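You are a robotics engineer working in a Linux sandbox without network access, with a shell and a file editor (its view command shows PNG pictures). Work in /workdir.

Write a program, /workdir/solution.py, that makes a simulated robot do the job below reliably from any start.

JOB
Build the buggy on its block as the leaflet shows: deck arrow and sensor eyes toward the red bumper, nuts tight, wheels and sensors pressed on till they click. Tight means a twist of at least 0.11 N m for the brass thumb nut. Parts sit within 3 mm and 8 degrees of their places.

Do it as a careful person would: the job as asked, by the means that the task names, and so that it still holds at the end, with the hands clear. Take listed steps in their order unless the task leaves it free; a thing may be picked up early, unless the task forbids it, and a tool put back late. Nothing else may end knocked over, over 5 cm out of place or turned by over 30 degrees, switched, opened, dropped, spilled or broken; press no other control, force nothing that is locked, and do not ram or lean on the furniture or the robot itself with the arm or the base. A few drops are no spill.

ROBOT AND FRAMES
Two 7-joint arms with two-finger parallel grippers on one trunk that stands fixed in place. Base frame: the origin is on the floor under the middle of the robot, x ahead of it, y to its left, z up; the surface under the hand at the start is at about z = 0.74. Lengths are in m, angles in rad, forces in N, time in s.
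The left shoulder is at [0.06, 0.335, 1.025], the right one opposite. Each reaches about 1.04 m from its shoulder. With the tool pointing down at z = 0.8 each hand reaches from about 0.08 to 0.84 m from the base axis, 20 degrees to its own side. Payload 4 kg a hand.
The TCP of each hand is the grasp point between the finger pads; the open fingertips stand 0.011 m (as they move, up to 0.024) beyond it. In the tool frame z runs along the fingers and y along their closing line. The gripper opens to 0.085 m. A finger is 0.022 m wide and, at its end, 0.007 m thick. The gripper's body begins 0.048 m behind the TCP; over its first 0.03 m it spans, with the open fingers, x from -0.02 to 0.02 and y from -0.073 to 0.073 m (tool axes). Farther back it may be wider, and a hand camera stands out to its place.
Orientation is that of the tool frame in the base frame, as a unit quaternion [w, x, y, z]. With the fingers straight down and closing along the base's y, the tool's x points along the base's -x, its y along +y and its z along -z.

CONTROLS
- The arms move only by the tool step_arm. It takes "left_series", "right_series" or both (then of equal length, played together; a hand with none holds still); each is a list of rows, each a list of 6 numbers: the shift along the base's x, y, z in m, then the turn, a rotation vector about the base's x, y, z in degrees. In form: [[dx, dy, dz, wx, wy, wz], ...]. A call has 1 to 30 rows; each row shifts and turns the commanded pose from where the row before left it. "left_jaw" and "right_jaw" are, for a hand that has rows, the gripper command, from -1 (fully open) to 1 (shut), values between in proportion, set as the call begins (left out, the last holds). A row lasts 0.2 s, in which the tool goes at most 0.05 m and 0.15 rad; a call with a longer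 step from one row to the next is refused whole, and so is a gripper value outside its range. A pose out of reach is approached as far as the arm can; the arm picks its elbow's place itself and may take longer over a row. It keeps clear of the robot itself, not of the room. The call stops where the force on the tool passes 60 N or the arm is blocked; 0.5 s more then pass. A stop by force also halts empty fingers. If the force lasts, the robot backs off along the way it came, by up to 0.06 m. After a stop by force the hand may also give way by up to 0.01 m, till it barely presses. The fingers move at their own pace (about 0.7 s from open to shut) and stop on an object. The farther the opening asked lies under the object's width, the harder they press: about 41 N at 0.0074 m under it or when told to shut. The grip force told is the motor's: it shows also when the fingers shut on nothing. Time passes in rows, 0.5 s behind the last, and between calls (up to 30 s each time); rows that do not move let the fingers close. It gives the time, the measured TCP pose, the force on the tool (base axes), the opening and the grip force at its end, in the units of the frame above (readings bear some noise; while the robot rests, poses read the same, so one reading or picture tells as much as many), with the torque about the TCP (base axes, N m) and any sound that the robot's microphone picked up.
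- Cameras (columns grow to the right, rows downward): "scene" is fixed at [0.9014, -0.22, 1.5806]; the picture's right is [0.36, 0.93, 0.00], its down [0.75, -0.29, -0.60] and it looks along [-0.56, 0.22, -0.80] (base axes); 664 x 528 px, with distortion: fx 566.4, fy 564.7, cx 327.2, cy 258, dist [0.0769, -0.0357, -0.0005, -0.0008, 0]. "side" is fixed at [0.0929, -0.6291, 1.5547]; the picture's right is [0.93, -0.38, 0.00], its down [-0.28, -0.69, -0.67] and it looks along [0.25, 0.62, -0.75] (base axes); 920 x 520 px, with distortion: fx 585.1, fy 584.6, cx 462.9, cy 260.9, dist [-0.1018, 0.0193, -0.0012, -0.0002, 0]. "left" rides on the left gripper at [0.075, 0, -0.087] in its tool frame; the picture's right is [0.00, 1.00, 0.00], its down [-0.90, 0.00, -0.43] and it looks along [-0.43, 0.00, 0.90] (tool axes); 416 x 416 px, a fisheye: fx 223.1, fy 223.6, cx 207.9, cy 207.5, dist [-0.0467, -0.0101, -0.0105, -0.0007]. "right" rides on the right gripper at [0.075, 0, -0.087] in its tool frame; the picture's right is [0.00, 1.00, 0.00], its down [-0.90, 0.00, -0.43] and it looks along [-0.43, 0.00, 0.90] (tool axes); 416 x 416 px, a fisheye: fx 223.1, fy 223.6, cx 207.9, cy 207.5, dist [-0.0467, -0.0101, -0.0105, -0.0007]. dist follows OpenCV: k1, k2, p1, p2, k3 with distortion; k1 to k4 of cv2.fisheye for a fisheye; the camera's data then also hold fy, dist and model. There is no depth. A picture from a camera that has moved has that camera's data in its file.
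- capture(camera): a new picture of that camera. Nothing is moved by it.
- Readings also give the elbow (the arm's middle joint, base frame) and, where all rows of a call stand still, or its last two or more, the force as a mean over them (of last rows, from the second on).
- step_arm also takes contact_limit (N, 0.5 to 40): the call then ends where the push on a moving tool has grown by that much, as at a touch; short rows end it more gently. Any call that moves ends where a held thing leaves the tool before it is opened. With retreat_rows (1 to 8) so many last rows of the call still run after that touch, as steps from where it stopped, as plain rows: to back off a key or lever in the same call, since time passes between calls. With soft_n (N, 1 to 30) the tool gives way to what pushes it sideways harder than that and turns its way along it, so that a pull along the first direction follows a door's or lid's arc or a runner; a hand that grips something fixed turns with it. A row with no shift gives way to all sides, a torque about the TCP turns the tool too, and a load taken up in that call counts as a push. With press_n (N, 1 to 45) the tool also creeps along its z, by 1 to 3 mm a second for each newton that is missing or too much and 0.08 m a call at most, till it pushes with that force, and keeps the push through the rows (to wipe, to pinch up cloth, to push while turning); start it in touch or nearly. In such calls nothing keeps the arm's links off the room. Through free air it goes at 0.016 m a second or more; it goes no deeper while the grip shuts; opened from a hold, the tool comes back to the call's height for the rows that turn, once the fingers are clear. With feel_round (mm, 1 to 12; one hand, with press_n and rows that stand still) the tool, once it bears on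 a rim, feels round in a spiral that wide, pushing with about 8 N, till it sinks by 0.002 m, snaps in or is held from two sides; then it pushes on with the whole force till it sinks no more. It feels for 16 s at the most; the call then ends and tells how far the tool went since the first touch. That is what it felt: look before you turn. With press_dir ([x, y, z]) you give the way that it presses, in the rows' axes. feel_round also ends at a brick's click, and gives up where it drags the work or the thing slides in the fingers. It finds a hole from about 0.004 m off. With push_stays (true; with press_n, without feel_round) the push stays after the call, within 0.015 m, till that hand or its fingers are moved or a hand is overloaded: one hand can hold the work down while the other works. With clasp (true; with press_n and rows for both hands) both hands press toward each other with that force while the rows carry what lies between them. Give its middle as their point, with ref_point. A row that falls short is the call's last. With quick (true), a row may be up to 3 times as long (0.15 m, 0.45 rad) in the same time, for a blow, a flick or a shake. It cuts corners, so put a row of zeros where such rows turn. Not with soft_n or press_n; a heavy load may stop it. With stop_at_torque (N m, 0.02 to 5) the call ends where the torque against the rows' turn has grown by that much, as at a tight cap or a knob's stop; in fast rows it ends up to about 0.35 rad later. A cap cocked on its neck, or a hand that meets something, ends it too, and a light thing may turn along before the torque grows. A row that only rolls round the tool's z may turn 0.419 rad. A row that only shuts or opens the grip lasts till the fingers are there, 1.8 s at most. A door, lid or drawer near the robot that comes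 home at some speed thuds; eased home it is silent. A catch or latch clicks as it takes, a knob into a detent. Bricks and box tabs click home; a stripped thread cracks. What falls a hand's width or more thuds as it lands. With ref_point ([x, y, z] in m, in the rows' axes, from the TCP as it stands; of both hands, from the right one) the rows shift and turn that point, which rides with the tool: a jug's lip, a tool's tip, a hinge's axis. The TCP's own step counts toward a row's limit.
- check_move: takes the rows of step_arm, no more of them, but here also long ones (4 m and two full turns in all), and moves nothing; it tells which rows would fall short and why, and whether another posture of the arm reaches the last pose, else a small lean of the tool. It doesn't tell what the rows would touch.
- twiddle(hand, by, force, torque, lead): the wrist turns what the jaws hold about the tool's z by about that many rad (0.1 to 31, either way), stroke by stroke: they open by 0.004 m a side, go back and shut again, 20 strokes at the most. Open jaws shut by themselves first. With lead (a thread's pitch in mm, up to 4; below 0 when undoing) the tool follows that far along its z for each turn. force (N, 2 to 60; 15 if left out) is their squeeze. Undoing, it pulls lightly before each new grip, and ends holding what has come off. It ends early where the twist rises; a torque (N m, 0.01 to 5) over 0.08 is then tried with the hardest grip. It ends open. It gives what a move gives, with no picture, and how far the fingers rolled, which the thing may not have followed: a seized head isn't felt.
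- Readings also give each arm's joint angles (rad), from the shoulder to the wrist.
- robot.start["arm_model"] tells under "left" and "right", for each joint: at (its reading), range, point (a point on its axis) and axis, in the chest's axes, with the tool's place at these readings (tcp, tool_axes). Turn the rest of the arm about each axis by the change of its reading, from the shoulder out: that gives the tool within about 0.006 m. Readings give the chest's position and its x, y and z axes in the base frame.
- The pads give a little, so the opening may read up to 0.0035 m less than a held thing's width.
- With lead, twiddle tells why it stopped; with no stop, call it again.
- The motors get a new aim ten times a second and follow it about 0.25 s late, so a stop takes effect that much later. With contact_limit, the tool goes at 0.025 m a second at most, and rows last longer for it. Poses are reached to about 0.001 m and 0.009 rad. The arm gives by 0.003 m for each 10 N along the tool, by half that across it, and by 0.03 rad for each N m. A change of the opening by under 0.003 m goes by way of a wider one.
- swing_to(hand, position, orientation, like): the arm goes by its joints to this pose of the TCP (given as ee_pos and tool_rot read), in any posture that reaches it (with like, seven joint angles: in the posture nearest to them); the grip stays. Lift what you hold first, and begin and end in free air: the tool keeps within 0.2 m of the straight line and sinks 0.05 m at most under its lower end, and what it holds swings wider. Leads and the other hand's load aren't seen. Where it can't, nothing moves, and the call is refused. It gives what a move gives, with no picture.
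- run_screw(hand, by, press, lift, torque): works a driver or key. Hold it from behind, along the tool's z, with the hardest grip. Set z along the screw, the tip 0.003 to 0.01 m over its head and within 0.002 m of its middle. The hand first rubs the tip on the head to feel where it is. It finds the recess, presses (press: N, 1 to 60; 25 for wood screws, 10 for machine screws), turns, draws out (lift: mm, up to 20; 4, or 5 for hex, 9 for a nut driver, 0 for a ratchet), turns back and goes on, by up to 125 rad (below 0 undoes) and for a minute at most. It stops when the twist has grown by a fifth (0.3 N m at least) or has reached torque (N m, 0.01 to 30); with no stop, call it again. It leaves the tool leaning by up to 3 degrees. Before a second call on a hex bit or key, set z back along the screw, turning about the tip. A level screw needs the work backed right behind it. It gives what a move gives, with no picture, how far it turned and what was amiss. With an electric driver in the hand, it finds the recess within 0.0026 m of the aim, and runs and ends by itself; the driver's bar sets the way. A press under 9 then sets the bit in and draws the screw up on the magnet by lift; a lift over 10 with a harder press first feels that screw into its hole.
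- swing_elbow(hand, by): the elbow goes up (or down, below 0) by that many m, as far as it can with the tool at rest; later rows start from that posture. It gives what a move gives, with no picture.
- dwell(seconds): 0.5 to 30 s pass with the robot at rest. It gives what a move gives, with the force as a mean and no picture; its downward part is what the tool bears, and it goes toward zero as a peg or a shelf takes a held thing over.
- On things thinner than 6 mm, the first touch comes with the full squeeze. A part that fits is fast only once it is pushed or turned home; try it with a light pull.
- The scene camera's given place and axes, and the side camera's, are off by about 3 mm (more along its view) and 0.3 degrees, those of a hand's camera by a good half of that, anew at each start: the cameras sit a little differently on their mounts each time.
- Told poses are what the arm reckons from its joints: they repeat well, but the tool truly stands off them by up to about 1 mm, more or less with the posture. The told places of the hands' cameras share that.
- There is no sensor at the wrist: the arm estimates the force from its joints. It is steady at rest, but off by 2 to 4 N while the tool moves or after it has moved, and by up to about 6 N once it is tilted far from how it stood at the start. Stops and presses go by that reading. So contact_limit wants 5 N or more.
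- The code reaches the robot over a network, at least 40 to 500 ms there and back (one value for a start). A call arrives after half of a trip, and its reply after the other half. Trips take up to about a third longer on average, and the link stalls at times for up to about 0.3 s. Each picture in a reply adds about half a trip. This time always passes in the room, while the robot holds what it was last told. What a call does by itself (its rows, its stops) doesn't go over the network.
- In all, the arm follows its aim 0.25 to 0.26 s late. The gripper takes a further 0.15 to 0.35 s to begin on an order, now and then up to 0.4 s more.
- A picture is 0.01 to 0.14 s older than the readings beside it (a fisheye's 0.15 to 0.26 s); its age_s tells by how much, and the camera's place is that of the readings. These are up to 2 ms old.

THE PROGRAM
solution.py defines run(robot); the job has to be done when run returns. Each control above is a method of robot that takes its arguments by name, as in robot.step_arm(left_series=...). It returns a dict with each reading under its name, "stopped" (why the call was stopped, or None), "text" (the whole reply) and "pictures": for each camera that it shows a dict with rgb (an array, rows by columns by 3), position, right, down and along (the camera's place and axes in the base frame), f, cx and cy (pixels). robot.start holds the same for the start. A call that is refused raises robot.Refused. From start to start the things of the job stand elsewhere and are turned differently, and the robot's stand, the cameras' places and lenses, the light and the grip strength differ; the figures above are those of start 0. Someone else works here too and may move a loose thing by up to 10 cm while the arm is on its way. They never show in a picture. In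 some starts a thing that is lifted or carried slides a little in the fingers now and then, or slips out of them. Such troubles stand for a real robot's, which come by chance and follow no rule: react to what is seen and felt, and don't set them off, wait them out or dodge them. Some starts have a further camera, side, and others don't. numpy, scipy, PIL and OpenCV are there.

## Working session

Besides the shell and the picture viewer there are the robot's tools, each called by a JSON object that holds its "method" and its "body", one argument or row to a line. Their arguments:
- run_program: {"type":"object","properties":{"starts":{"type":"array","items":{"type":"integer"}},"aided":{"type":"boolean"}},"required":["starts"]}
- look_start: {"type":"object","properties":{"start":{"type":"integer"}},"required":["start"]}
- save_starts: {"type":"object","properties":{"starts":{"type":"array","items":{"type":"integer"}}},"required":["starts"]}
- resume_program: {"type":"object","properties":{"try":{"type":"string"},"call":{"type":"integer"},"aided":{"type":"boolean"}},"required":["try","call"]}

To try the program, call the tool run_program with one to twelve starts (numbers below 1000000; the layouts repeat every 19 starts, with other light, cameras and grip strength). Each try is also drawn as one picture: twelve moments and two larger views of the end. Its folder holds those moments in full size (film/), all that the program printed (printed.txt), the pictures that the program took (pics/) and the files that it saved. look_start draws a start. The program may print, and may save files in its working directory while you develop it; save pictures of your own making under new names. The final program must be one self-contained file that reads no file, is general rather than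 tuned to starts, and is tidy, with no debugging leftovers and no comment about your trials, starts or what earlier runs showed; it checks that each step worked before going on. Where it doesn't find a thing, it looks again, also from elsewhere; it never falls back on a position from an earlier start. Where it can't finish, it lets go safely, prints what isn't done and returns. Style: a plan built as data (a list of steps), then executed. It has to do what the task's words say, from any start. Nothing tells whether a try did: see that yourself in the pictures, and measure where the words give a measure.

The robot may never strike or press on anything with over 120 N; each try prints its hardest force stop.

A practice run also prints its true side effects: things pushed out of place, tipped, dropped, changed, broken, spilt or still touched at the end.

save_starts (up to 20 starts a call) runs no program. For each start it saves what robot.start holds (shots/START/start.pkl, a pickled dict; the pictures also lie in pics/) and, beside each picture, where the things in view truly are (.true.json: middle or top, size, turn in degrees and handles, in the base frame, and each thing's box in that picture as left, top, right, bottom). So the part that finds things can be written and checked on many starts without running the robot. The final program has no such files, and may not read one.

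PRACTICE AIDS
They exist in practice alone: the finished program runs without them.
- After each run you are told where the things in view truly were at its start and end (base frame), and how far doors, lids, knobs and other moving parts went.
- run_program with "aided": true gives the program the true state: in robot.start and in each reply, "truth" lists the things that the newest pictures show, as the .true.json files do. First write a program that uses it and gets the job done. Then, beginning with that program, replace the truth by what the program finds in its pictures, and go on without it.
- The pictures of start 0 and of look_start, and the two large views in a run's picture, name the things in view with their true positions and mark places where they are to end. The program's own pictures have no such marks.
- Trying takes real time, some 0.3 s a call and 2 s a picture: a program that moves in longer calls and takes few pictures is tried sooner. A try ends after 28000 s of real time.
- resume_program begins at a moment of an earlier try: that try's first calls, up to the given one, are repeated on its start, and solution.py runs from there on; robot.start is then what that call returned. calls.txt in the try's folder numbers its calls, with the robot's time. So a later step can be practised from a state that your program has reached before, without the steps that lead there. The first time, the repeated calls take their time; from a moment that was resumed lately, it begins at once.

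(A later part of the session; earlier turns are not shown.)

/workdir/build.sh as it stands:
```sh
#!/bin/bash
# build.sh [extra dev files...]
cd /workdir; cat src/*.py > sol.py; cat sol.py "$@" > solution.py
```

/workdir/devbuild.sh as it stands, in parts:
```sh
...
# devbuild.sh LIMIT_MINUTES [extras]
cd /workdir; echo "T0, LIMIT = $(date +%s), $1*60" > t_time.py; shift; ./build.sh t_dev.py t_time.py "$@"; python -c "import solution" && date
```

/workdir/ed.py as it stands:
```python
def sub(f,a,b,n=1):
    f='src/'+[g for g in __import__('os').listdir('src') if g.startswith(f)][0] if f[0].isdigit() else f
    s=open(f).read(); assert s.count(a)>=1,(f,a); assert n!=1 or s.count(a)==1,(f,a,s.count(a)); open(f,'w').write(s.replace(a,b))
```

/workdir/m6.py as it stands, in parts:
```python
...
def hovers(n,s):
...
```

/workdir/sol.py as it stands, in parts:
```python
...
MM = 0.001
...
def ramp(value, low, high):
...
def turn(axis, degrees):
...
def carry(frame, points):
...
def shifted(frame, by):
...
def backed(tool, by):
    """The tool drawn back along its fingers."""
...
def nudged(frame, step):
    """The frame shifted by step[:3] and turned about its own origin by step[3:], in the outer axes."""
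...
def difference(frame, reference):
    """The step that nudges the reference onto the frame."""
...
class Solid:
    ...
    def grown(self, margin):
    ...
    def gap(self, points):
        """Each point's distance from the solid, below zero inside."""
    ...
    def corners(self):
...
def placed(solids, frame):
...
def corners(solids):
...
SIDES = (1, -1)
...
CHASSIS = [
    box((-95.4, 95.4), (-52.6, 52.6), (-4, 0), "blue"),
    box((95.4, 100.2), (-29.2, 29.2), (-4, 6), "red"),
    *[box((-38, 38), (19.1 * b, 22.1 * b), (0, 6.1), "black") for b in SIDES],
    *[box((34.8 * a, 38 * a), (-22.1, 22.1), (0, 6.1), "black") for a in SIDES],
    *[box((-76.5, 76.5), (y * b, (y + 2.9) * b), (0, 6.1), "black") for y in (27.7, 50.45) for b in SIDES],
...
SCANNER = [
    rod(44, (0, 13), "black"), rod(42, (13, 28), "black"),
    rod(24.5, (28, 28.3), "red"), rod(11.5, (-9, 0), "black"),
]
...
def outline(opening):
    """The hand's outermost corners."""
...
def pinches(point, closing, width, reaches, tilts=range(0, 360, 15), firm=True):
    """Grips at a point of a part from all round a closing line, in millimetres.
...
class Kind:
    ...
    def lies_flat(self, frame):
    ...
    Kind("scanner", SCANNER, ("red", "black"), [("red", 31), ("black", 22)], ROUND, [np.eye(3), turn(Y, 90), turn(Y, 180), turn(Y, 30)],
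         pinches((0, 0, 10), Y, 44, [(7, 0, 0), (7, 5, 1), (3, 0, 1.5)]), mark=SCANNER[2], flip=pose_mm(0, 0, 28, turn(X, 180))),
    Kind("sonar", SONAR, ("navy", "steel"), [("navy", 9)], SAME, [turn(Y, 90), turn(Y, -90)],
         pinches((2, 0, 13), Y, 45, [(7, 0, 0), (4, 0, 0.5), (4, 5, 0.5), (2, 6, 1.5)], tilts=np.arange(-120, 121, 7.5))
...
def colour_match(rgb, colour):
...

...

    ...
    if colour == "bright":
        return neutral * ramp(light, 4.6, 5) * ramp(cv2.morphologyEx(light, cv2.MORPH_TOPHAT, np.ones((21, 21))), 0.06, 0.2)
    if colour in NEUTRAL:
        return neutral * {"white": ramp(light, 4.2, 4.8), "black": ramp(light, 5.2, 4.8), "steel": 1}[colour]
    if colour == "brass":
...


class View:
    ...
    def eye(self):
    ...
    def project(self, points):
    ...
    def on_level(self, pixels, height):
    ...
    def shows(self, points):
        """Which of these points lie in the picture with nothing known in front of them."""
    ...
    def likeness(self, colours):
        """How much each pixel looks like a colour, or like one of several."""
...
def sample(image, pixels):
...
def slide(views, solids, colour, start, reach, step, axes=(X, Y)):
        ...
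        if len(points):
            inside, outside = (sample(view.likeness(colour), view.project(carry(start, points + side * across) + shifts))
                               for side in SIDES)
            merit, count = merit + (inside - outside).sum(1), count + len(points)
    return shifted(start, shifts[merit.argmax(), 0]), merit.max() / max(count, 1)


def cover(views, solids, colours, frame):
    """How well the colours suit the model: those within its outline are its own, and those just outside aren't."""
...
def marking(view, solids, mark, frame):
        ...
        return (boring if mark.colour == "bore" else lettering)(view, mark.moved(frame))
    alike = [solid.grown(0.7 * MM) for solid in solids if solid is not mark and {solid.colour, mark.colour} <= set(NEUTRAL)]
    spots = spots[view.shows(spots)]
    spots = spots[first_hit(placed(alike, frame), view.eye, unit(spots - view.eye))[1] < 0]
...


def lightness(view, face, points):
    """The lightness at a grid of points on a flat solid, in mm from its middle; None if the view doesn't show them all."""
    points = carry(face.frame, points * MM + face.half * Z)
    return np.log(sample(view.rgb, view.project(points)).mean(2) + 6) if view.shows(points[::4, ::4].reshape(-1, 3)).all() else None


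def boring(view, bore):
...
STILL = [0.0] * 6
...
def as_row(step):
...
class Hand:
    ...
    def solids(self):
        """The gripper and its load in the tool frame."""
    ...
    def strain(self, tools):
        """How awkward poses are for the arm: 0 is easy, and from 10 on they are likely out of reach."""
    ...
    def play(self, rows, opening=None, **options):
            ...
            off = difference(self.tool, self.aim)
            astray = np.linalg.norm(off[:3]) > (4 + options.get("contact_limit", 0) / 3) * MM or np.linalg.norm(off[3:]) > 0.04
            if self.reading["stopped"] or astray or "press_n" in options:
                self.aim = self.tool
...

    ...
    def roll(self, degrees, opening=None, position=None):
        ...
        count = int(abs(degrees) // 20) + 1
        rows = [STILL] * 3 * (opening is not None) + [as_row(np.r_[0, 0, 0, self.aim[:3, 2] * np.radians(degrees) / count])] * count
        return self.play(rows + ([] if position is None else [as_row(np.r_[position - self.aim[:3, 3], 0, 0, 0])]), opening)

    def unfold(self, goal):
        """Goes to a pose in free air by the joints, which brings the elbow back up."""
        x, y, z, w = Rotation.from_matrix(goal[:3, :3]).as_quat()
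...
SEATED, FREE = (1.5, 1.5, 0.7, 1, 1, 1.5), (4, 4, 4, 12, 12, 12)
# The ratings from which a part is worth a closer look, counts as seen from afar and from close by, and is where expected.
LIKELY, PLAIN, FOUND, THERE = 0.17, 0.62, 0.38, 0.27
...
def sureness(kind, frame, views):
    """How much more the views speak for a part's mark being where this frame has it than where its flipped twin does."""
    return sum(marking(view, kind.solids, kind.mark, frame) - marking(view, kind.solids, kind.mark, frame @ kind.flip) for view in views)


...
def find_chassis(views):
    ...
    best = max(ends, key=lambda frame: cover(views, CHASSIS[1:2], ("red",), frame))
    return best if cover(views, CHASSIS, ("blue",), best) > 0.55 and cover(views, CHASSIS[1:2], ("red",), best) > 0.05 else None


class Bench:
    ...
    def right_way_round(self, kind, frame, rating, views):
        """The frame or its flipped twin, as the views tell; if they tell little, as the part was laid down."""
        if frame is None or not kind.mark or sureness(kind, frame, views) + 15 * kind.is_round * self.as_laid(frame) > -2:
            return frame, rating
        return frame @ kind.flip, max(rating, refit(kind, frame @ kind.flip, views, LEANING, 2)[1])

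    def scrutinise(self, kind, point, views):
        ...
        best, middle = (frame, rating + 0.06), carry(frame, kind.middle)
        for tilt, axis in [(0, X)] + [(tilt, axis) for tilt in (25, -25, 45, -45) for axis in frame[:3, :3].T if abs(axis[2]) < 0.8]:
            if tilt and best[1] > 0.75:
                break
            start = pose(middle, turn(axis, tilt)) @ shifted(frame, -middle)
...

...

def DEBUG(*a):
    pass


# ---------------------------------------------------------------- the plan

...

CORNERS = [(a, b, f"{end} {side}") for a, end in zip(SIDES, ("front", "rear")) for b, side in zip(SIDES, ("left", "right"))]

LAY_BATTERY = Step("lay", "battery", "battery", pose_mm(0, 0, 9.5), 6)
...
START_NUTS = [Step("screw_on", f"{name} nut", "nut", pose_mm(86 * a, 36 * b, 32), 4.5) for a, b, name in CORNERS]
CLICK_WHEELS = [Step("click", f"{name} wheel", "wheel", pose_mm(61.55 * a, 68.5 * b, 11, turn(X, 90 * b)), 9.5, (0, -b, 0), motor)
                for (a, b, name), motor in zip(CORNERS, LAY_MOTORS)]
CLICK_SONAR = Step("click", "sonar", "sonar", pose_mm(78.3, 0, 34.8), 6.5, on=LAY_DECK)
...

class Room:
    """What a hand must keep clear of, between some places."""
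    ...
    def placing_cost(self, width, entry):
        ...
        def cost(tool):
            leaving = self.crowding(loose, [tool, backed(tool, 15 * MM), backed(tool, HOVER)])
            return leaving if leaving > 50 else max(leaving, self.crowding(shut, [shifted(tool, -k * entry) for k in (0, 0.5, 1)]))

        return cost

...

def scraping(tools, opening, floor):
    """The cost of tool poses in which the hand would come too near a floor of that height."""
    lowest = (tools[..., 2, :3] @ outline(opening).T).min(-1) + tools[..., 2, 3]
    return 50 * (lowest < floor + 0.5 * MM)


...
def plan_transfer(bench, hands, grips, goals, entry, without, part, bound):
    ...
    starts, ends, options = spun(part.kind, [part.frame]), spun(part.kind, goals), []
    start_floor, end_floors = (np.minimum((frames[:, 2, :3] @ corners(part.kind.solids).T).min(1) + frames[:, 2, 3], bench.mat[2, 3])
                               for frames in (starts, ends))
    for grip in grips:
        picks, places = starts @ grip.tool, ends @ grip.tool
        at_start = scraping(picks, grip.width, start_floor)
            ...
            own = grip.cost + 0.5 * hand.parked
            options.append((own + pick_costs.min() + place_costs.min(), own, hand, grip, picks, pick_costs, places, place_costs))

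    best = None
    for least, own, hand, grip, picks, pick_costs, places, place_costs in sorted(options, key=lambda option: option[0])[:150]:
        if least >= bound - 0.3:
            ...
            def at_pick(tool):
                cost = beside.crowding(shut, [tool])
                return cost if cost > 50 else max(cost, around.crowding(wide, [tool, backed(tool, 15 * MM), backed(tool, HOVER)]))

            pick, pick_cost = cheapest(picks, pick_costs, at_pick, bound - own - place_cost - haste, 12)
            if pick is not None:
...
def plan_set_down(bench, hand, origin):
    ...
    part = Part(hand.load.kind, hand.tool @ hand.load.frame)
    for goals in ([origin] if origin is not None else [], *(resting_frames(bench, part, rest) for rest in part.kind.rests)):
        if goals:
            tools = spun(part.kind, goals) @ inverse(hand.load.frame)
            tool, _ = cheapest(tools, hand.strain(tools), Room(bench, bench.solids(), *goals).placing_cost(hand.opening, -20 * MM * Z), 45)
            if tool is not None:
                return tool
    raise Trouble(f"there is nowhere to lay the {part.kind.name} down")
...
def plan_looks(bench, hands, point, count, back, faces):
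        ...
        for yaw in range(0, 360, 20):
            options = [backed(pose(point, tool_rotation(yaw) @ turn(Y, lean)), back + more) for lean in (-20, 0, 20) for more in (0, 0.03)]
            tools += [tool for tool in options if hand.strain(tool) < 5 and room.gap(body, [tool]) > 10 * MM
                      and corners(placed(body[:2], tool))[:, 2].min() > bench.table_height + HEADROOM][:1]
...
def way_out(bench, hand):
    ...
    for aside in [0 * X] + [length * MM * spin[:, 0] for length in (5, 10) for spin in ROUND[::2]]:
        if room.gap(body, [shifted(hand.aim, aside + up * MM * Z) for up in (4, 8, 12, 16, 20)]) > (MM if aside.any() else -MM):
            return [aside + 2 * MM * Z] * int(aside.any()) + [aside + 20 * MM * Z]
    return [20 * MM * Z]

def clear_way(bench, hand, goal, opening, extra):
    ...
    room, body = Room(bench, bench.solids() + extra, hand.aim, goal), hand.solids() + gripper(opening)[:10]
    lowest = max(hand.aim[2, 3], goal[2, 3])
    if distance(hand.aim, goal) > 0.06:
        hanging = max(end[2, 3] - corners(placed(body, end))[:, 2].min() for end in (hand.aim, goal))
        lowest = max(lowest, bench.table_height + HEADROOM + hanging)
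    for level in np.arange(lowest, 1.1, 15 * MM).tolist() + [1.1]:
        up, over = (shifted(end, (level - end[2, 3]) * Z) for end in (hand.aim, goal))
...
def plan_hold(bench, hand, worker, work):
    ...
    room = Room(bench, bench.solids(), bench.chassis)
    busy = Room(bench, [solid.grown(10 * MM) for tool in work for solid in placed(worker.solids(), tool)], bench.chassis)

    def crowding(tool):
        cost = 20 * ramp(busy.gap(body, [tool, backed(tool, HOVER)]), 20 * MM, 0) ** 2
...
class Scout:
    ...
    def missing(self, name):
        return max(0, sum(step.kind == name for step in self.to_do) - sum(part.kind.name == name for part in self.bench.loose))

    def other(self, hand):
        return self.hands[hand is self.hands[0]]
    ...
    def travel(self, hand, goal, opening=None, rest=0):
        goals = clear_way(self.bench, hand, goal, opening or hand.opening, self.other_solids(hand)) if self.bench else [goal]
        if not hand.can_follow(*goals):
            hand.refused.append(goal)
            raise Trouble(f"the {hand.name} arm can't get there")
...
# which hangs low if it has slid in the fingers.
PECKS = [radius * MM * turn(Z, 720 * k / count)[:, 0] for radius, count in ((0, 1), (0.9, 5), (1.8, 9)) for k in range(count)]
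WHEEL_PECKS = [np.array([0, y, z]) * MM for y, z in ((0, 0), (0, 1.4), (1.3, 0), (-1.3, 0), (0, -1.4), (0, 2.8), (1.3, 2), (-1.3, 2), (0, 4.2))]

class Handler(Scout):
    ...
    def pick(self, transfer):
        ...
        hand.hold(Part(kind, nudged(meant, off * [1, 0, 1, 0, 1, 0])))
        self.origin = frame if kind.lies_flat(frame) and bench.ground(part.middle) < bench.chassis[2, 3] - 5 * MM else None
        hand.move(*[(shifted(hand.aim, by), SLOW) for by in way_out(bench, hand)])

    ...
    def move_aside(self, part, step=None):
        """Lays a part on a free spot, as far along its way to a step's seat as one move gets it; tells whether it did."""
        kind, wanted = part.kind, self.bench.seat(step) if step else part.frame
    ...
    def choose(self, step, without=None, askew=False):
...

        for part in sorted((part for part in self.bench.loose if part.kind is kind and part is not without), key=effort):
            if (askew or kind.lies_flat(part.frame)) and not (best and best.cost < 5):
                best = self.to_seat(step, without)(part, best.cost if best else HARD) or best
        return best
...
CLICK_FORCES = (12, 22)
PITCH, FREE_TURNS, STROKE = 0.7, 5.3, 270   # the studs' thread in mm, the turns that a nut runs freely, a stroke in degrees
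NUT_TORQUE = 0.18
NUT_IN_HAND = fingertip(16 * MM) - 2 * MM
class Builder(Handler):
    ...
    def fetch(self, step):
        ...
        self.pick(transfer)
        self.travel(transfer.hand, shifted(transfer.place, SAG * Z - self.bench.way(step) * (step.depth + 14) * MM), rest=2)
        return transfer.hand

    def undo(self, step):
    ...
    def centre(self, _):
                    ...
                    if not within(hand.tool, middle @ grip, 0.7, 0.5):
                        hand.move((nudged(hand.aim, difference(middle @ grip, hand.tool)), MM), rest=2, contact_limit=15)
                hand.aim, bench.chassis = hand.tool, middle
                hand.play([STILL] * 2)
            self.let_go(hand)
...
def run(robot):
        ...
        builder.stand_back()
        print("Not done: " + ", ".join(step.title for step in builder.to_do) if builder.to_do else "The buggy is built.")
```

```bash
cd /workdir && cat > e2.py <<'E'
from ed import sub
sub('10','''         pinches((0, 0, 10), Y, 44, [(7, 0, 0), (7, 5, 1), (3, 0, 1.5)]), mark=SCANNER[2],
         flip=pose_mm''','''         pinches((0, 0, 10), Y, 44, [(7, 0, 0), (7, 5, 1), (3, 0, 1.5)]),
         mark=SCANNER[2], flip=pose_mm''')
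sub('20','''        return neutral * ramp(light, 4.6, 5) * ramp(cv2.morphologyEx(light, cv2.MORPH_TOPHAT, np.ones((21, 21))),
                                                    0.06, 0.2)
''','''        lighter = cv2.morphologyEx(light, cv2.MORPH_TOPHAT, np.ones((21, 21)))
        return neutral * ramp(light, 4.6, 5) * ramp(lighter, 0.06, 0.2)
''')
sub('20','''            inside, outside = (sample(view.likeness(colour),
                                      view.project(carry(start, points + side * across) + shifts))
                               for side in SIDES)
''','''            borders = (view.project(carry(start, points + side * across) + shifts) for side in SIDES)
            inside, outside = (sample(view.likeness(colour), pixels) for pixels in borders)
''')
sub('20','''    alike = [solid.grown(0.7 * MM)
             for solid in solids if solid''','''    alike = [solid.grown(0.7 * MM) for solid in solids
             if solid''')
sub('20','''    return np.log(sample(view.rgb, view.project(points)).mean(2)
                  + 6) if view.shows(points[::4, ::4].reshape(-1, 3)).all() else None
''','''    if not view.shows(points[::4, ::4].reshape(-1, 3)).all():
        return None
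    return np.log(sample(view.rgb, view.project(points)).mean(2) + 6)
''')
sub('20','''in mm from its middle; None if the view doesn't show them all."""''','''in mm from its middle; None if some are hidden."""''')
sub('30','''        rows = [STILL] * 3 * (opening is not None) + [as_row(np.r_[0, 0, 0, self.aim[:3, 2]
                                                                   * np.radians(degrees) / count])] * count
        return self.play(rows + ([] if position is None else [as_row(np.r_[position - self.aim[:3, 3], 0, 0, 0])]),
                         opening)
''','''        rows = [] if opening is None else [STILL] * 3
        rows += [as_row(np.r_[0, 0, 0, self.aim[:3, 2] * np.radians(degrees) / count])] * count
        if position is not None:
            rows.append(as_row(np.r_[position - self.aim[:3, 3], 0, 0, 0]))
        return self.play(rows, opening)
''')
sub('30','''            astray = np.linalg.norm(off[:3]) > (4 + options.get("contact_limit", 0) / 3) * MM or np.linalg.norm(off[3:]) > 0.04
''','''            give = (4 + options.get("contact_limit", 0) / 3) * MM
            astray = np.linalg.norm(off[:3]) > give or np.linalg.norm(off[3:]) > 0.04
''')
sub('40','''# The ratings from which a part is worth a closer look, counts as seen from afar and from close by, and is where expected.''',
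'''# The ratings from which a part is worth a closer look, counts as seen from afar or from close by, and is in its place.''')
sub('40','''    """How much more the views speak for a part's mark being where this frame has it than where its flipped twin does."""''',
'''    """How much more the views speak for a part's mark being as in this frame than as in its flipped twin."""''')
sub('40','''        if frame is None or not kind.mark or sureness(kind, frame, views) + 15 * kind.is_round * self.as_laid(frame) > -2:
            return frame, rating
''','''        if frame is None or not kind.mark:
            return frame, rating
        if sureness(kind, frame, views) + 15 * kind.is_round * self.as_laid(frame) > -2:
            return frame, rating
''')
sub('40','''    return best if cover(views, CHASSIS, ("blue",), best) > 0.55 and cover(views, CHASSIS[1:2], ("red",),
                                                                           best) > 0.05 else None
''','''    seen = cover(views, CHASSIS, ("blue",), best) > 0.55 and cover(views, CHASSIS[1:2], ("red",), best) > 0.05
    return best if seen else None
''')
sub('40','''        for tilt, axis in [(0, X)] + [(tilt, axis) for tilt in (25, -25, 45, -45)
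                                      for axis in frame[:3, :3].T if abs(axis[2]) < 0.8]:
''','''        level_axes = [axis for axis in frame[:3, :3].T if abs(axis[2]) < 0.8]
        for tilt, axis in [(0, X), *product((25, -25, 45, -45), level_axes)]:
''')
sub('45','''CORNERS = [(a, b, f"{end} {side}") for a, end in zip(SIDES, ("front", "rear"))
           for b, side in zip(SIDES, ("left", "right"))]''','''CORNERS = [(1, 1, "front left"), (1, -1, "front right"), (-1, 1, "rear left"), (-1, -1, "rear right")]''')
sub('45','''turn(X, 90 * b)), 9.5,
                     (0, -b, 0), motor)''','''turn(X, 90 * b)),
                     9.5, (0, -b, 0), motor)''')
sub('50','''            return leaving if leaving > 50 else max(leaving, self.crowding(shut, [shifted(tool, -k * entry)
                                                                                  for k in (0, 0.5, 1)]))
''','''            coming = [shifted(tool, -k * entry) for k in (0, 0.5, 1)]
            return leaving if leaving > 50 else max(leaving, self.crowding(shut, coming))
''')
sub('50','''    start_floor, end_floors = (np.minimum((frames[:, 2, :3] @ corners(part.kind.solids).T).min(1) + frames[:, 2, 3],
                                          bench.mat[2, 3])
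                               for frames in (starts, ends))
''','''    start_floor, end_floors = (np.minimum(lowest(corners(part.kind.solids), frames), bench.mat[2, 3])
                               for frames in (starts, ends))
''')
sub('50','''def scraping(tools, opening, floor):
    """The cost of tool poses in which the hand would come too near a floor of that height."""
    lowest = (tools[..., 2, :3] @ outline(opening).T).min(-1) + tools[..., 2, 3]
    return 50 * (lowest < floor + 0.5 * MM)
''','''def lowest(points, frames):
    """The height of a body's lowest point in each of its frames."""
    return (frames[..., 2, :3] @ points.T).min(-1) + frames[..., 2, 3]


def scraping(tools, opening, floor):
    """The cost of tool poses in which the hand would come too near a floor of that height."""
    return 50 * (lowest(outline(opening), tools) < floor + 0.5 * MM)
''')
sub('50','''    lowest = max(hand.aim[2, 3], goal[2, 3])
''','''    least = max(hand.aim[2, 3], goal[2, 3])
''')
sub('50','''        hanging = max(end[2, 3] - corners(placed(body, end))[:, 2].min() for end in (hand.aim, goal))
        lowest = max(lowest, bench.table_height + HEADROOM + hanging)
    for level in np.arange(lowest, 1.1''','''        hanging = max(end[2, 3] - lowest(corners(body), end) for end in (hand.aim, goal))
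        least = max(least, bench.table_height + HEADROOM + hanging)
    for level in np.arange(least, 1.1''')
sub('50','''            options.append((own + pick_costs.min() + place_costs.min(), own, hand, grip, picks, pick_costs, places,
                            place_costs))
''','''            least = own + pick_costs.min() + place_costs.min()
            options.append((least, own, hand, grip, picks, pick_costs, places, place_costs))
    options.sort(key=lambda option: option[0])
''')
sub('50','''places, place_costs in sorted(options, key=lambda option: option[0])[:150]:''','''places, place_costs in options[:150]:''')
sub('50','''                cost = beside.crowding(shut, [tool])
                return cost if cost > 50 else max(cost, around.crowding(wide, [tool, backed(tool, 15 * MM),
                                                                               backed(tool, HOVER)]))
''','''                cost = beside.crowding(shut, [tool])
                return cost if cost > 50 else max(cost, around.crowding(wide, drawn_back(tool)))
''')
sub('50','''self.crowding(loose, [tool, backed(tool, 15 * MM), backed(tool, HOVER)])''','''self.crowding(loose, drawn_back(tool))''')
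sub('50','''class Room:''','''def drawn_back(tool):
    """Poses on the way back from this one to where the tool hovers."""
    return [tool, backed(tool, 15 * MM), backed(tool, HOVER)]


class Room:''')
sub('50','''    for goals in ([origin] if origin is not None
                  else [], *(resting_frames(bench, part, rest) for rest in part.kind.rests)):
''','''    way_back = [] if origin is None else [origin]
    for goals in (way_back, *(resting_frames(bench, part, rest) for rest in part.kind.rests)):
''')
sub('50','''            tool, _ = cheapest(tools, hand.strain(tools),
                               Room(bench, bench.solids(), *goals).placing_cost(hand.opening, -20 * MM * Z), 45)
''','''            placing_cost = Room(bench, bench.solids(), *goals).placing_cost(hand.opening, -20 * MM * Z)
            tool, _ = cheapest(tools, hand.strain(tools), placing_cost, 45)
''')
sub('50','''back + more) for lean in (-20, 0, 20)
                       for more in (0, 0.03)]''','''back + more)
                       for lean in (-20, 0, 20) for more in (0, 0.03)]''')
sub('50','''        if room.gap(body, [shifted(hand.aim, aside + up * MM * Z)
                           for up in (4, 8, 12, 16, 20)]) > (MM if aside.any() else -MM):
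''','''        rising = [shifted(hand.aim, aside + up * MM * Z) for up in (4, 8, 12, 16, 20)]
        if room.gap(body, rising) > (MM if aside.any() else -MM):
''')
sub('50','''    busy = Room(bench, [solid.grown(10 * MM) for tool in work for solid in placed(worker.solids(), tool)],
                bench.chassis)
''','''    at_work = [solid.grown(10 * MM) for tool in work for solid in placed(worker.solids(), tool)]
    busy = Room(bench, at_work, bench.chassis)
''')
sub('60','''        return max(0, sum(step.kind == name for step in self.to_do)
                   - sum(part.kind.name == name for part in self.bench.loose))
''','''        needed = sum(step.kind == name for step in self.to_do)
        return max(0, needed - sum(part.kind.name == name for part in self.bench.loose))
''')
sub('60','''        goals = clear_way(self.bench, hand, goal, opening or hand.opening,
                          self.other_solids(hand)) if self.bench else [goal]
''','''        goals = [goal]
        if self.bench:
            goals = clear_way(self.bench, hand, goal, opening or hand.opening, self.other_solids(hand))
''')
sub('60','''[:, 0] for radius, count in ((0, 1), (0.9, 5), (1.8, 9))
         for k in range(count)]''','''[:, 0]
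         for radius, count in ((0, 1), (0.9, 5), (1.8, 9)) for k in range(count)]''')
sub('60','''        for part in sorted((part for part in self.bench.loose if part.kind is kind and part is not without),
                           key=effort):
''','''        own = [part for part in self.bench.loose if part.kind is kind and part is not without]
        for part in sorted(own, key=effort):
''')
sub('60','''        self.travel(transfer.hand, shifted(transfer.place, SAG * Z
                                           - self.bench.way(step) * (step.depth + 14) * MM), rest=2)
''','''        before = shifted(transfer.place, SAG * Z - self.bench.way(step) * (step.depth + 14) * MM)
        self.travel(transfer.hand, before, rest=2)
''')
sub('60','''                        hand.move((nudged(hand.aim, difference(middle @ grip, hand.tool)), MM), rest=2,
                                  contact_limit=15)
''','''                        goal = nudged(hand.aim, difference(middle @ grip, hand.tool))
                        hand.move((goal, MM), rest=2, contact_limit=15)
''')
sub('60','''        print("Not done: " + ", ".join(step.title for step in builder.to_do) if builder.to_do
              else "The buggy is built.")
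''','''        left = ", ".join(step.title for step in builder.to_do)
        print(f"Not done: {left}" if left else "The buggy is built.")
''')
sub('60','''        self.origin = frame if kind.lies_flat(frame) and bench.ground(part.middle) < bench.chassis[2, 3] - 5 * MM else None
''','''        off_buggy = bench.ground(part.middle) < bench.chassis[2, 3] - 5 * MM
        self.origin = frame if kind.lies_flat(frame) and off_buggy else None
''')
sub('60','''as far along its way to a step's seat as one move gets it; tells whether it did."""''','''as far toward a step's seat as one move gets it; tells whether it did."""''')
sub('60','''PITCH, FREE_TURNS, STROKE = 0.7, 5.3, 270   # the studs' thread in mm, the turns that a nut runs freely, a stroke in degrees
''','''PITCH = 0.7         # of the studs' thread, in mm
FREE_TURNS = 5.3    # that a nut runs before it meets the deck
STROKE = 270        # of the wrist, in degrees
''')
E
python e2.py && ./build.sh && awk 'length>120 {print FILENAME":"FNR": "$0}' src/*.py; grep -n DEBUG src/*.py; cat k3.py | head -50; cat > final.sh <<'E'
#!/bin/bash
# builds the final solution.py without the DEBUG hooks
cd /workdir; ./build.sh
python - <<'P'
import re
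t=open('sol.py').read()
t=t.replace('def DEBUG(*a):\n    pass\n\n\n','')
t=re.sub(r'(?m)^ *DEBUG\(.*\)\n','',t)
assert 'DEBUG' not in t
open('solution.py','w').write(t)
P
python -c "import solution" && wc -l solution.py && md5sum solution.py
E
chmod +x final.sh
```

```text
src/40_bench.py:299:        DEBUG("track", result.support, result.count)
src/40_bench.py:313:            DEBUG("in place? " + step.title, difference(frame, seat), rating)
src/40_bench.py:345:def DEBUG(*a):
src/60_builder.py:121:                DEBUG(kind.name, frame, rating)
src/60_builder.py:134:                DEBUG("close " + kind.name, frame, rating)
src/60_builder.py:179:        DEBUG("hover " + kind.name, frame, rating)
src/60_builder.py:310:        DEBUG("sag", drop / MM)
"""k3.py RUN START...: dry run of the whole plan from the surveyed state"""
from dev import *
import time,sys
class FB(Builder):
    def pick(s,tr):
        s.tr=tr; s.bench.loose.remove(tr.part); h=tr.hand; h.aim=tr.pick; h.load=Part(tr.part.kind,inverse(tr.grip.tool)); h.reading={**h.reading,h.name+'_grip_width':tr.grip.width}
        w=way_out(s.bench,h); h.load=None
        if len(w)>1: s.out.append('OUT%s'%mm(w[0]))
    def find(s,n): pass
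    def verified(s,plan): return plan()
    def set_down(s,hand,tool):
        tr=s.tr; k=tr.part.kind; f=tool@inverse(tr.grip.tool); s.bench.last_laid=f; a=angle_between(f[:3,2],Z)
        if not k.lies_flat(f): f=s.bench.lying(k,f[:3,3],k.rests[0] if a<50 else swing(f[:3,2],unit(f[:3,2]*[1,1,0]))@f[:3,:3])
        s.bench.add(k,f); s.out.append('t%.0f'%a)
        s.out.append('[%s %s%.0f %s->%s]'%(k.name[:3],hand.name[0],tr.cost,(tr.pick[:2,3]*1000).round().astype(int).tolist(),(tool[:2,3]*1000).round().astype(int).tolist()))
def dry(run,n):
    S=pickle.load(open(rundir(run,n)+'/log.pkl','rb'))['states']; tag=[t for t in S if t!='s0' and t[0]=='s' and t!='s0+'][0]
    B=FB(FakeRobot(n%19),PLAN); B.bench=b=bench_of(S[tag]); B.out=[]
    if os.environ.get('FLIP'):
        p=[p for p in b.loose if p.kind.name=='nut'][0]; p.frame=b.lying(p.kind,p.middle,p.frame[:3,:3]@turn(Y,180))
    for st in PLAN:
        if st.kind:
            t=time.time()
            try: tr=B.make_ready(st); r='%s%.0f'%(tr.hand.name[0],tr.cost); B.pick(tr)
            except Trouble as e: r='FAIL'
            t=time.time()-t; b.mounted[st]=Part(KINDS[st.kind],st.seat); B.out.append(st.kind[:2]+':'+r+('(%.0fs)'%t if t>8 else ''))
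    print(n,' '.join(B.out),flush=True)
if __name__=='__main__':
    for n in sys.argv[2:]: dry(int(sys.argv[1]),int(n))
```

```bash
cd /workdir && grep -n "lowest" src/*.py; ./final.sh; python - <<'E'
import symtable,builtins,ast,re
src=open('solution.py').read(); top=symtable.symtable(src,'s','exec'); defined={s.get_name() for s in top.get_symbols() if s.is_assigned() or s.is_imported() or s.is_namespace()}
def walk(t):
    for s in t.get_symbols():
        if s.is_global() and s.is_referenced() and s.get_name() not in defined and not hasattr(builtins,s.get_name()): print('undefined',s.get_name(),t.get_name())
        if t.get_type()=='function' and s.is_local() and s.is_assigned() and not s.is_referenced() and not s.is_parameter() and s.get_name()!='_' and not any(s.get_name() in c.get_identifiers() for c in t.get_children()): print('unused local',s.get_name(),t.get_name())
    for c in t.get_children(): walk(c)
walk(top)
names=defined|{n.name for n in ast.walk(ast.parse(src)) if isinstance(n,ast.FunctionDef)}
for n in sorted(names):
    if len(re.findall(r'\b'+n+r'\b',src))<2: print('unused',n)
E
(time python k3.py 22 64 62 71) 2>&1 | cut -c1-400; python m21.py | head -2
```

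```text
src/50_planning.py:68:def lowest(points, frames):
src/50_planning.py:69:    """The height of a body's lowest point in each of its frames."""
src/50_planning.py:75:    return 50 * (lowest(outline(opening), tools) < floor + 0.5 * MM)
src/50_planning.py:101:    start_floor, end_floors = (np.minimum(lowest(corners(part.kind.solids), frames), bench.mat[2, 3])
src/50_planning.py:211:        hanging = max(end[2, 3] - lowest(corners(body), end) for end in (hand.aim, goal))
2178 solution.py
e979c1976e6a09b1863c1c221261c7c1  solution.py
unused local section corners
unused local thing misfit
unused local mount misfit
unused local alike evidence
unused local local brinks
unused local middle tumbled
unused local loose track
unused local others in_place
unused local yaws resting_frames
unused local lift resting_frames
unused local room plan_looks
unused local body plan_looks
unused local yaw plan_looks
unused local sights plan_looks
unused local middle survey
unused local rotation survey
unused local known collect
unused local places make_ready
unused on_level
64 t0 [bat l2 [267, 209]->[327, 366]] ba:l2 mo:l1 mo:l1 mo:l1 mo:l1 sp:r0 sp:r1 sp:l0 sp:l1 de:r0 nu:r0 nu:r0 nu:l0 nu:l3 wh:r3 wh:r0 wh:l2 t90 [son l0 [389, 43]->[436, 222]] wh:l0 t90 [son l0 [437, 222]->[437, 220]] so:r8 sc:l1
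62 ba:l1 mo:r2 mo:r1 mo:l1 mo:l1 sp:r0 sp:r0 sp:l0 t0 [spa l11 [300, -172]->[481, 110]] sp:l0 de:r0 nu:r0 nu:r1 nu:r1 OUT[-5.   8.7  2. ] t0 [nut r5 [360, -350]->[363, -186]] nu:r1(9s) wh:r3 wh:r0 wh:l4 wh:l7 so:r8 sc:l0
71 ba:r2 mo:r1 mo:r1 mo:l2 mo:l1 sp:r0 sp:r1 sp:r0 t0 [spa l20 [298, -305]->[480, 70]] sp:l0(8s) de:r0 nu:r1 nu:r1 nu:r6 t0 [nut l4 [309, -94]->[481, 73]] nu:r0 wh:r3 wh:r0 wh:l3 wh:l0 so:r8 sc:r0

real	1m15.049s
user	1m14.097s
sys	0m0.139s
left [('[678.  72. 817.] y20 l[  7. -19.]', np.float64(-0.74)), ('[694.  78. 820.] y160 l[0. 0.]', np.float64(0.32)), ('[694.  78. 820.] y-160 l[0. 0.]', np.float64(0.47)), ('[685.  92. 817.] y-60 l[-17. -10.]', np.float64(-0.03))]
left [('[474. 170. 825.] y0 l[  0. -20.]', np.float64(-0.75)), ('[478. 159. 825.] y40 l[ 13. -15.]', np.float64(-0.57)), ('[507. 164. 825.] y160 l[ 7. 19.]', np.float64(0.7)), ('[508. 170. 825.] y180 l[ 0. 20.]', np.float64(0.75)), ('[488. 187. 825.] y-80 l[-20.  -3.]', np.float64(-0.13))]
```

```bash
cd /workdir && python - <<'E'
from ed import sub
sub('20','''    def on_level(self, pixels, height):
        rays = self.rays(pixels)
        return self.eye + rays * ((height - self.eye[2]) / np.minimum(rays[:, 2], -0.05))[:, None]

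''','')
E
./build.sh; python - <<'E'
import ast,re
src=open('/workdir/sol.py').read(); t=ast.parse(src)
used={n.attr for n in ast.walk(t) if isinstance(n,ast.Attribute) and isinstance(n.ctx,ast.Load)}
for c in t.body:
    if isinstance(c,ast.ClassDef):
        for f in c.body:
            if isinstance(f,ast.FunctionDef) and f.name not in used and not f.name.startswith('__'): print(c.name,f.name)
print({n.attr for n in ast.walk(t) if isinstance(n,ast.Attribute) and isinstance(n.ctx,ast.Store)}-used)
E
grep -n "\.force\b" t_dev.py
```

```text
Hand force
Builder prepare
Builder lay
Builder screw_on
Builder tighten
Builder click
Builder check
set()
```

```bash
cd /workdir && python - <<'E'
from ed import sub
sub('30','''    @property
    def force(self):
        return np.array(self.reading[self.name + "_ft_force"])

''','')
E
./final.sh && cp solution.py old/solution_final1.py && cp -r src old/src_final1 && grep -n -i "open(\|pickle\|truth\|start [0-9]\|trial\|TODO" solution.py
```

```text
2170 solution.py
d72de8e0c3052f4414a78d6c93a03d7b  solution.py
643:            rows, trials = [], [nudged(frame, 0.01 * step) for step in basis.T]
646:                moved = view.project(np.array([carry(trial, edges[0]) for trial in trials]))
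```

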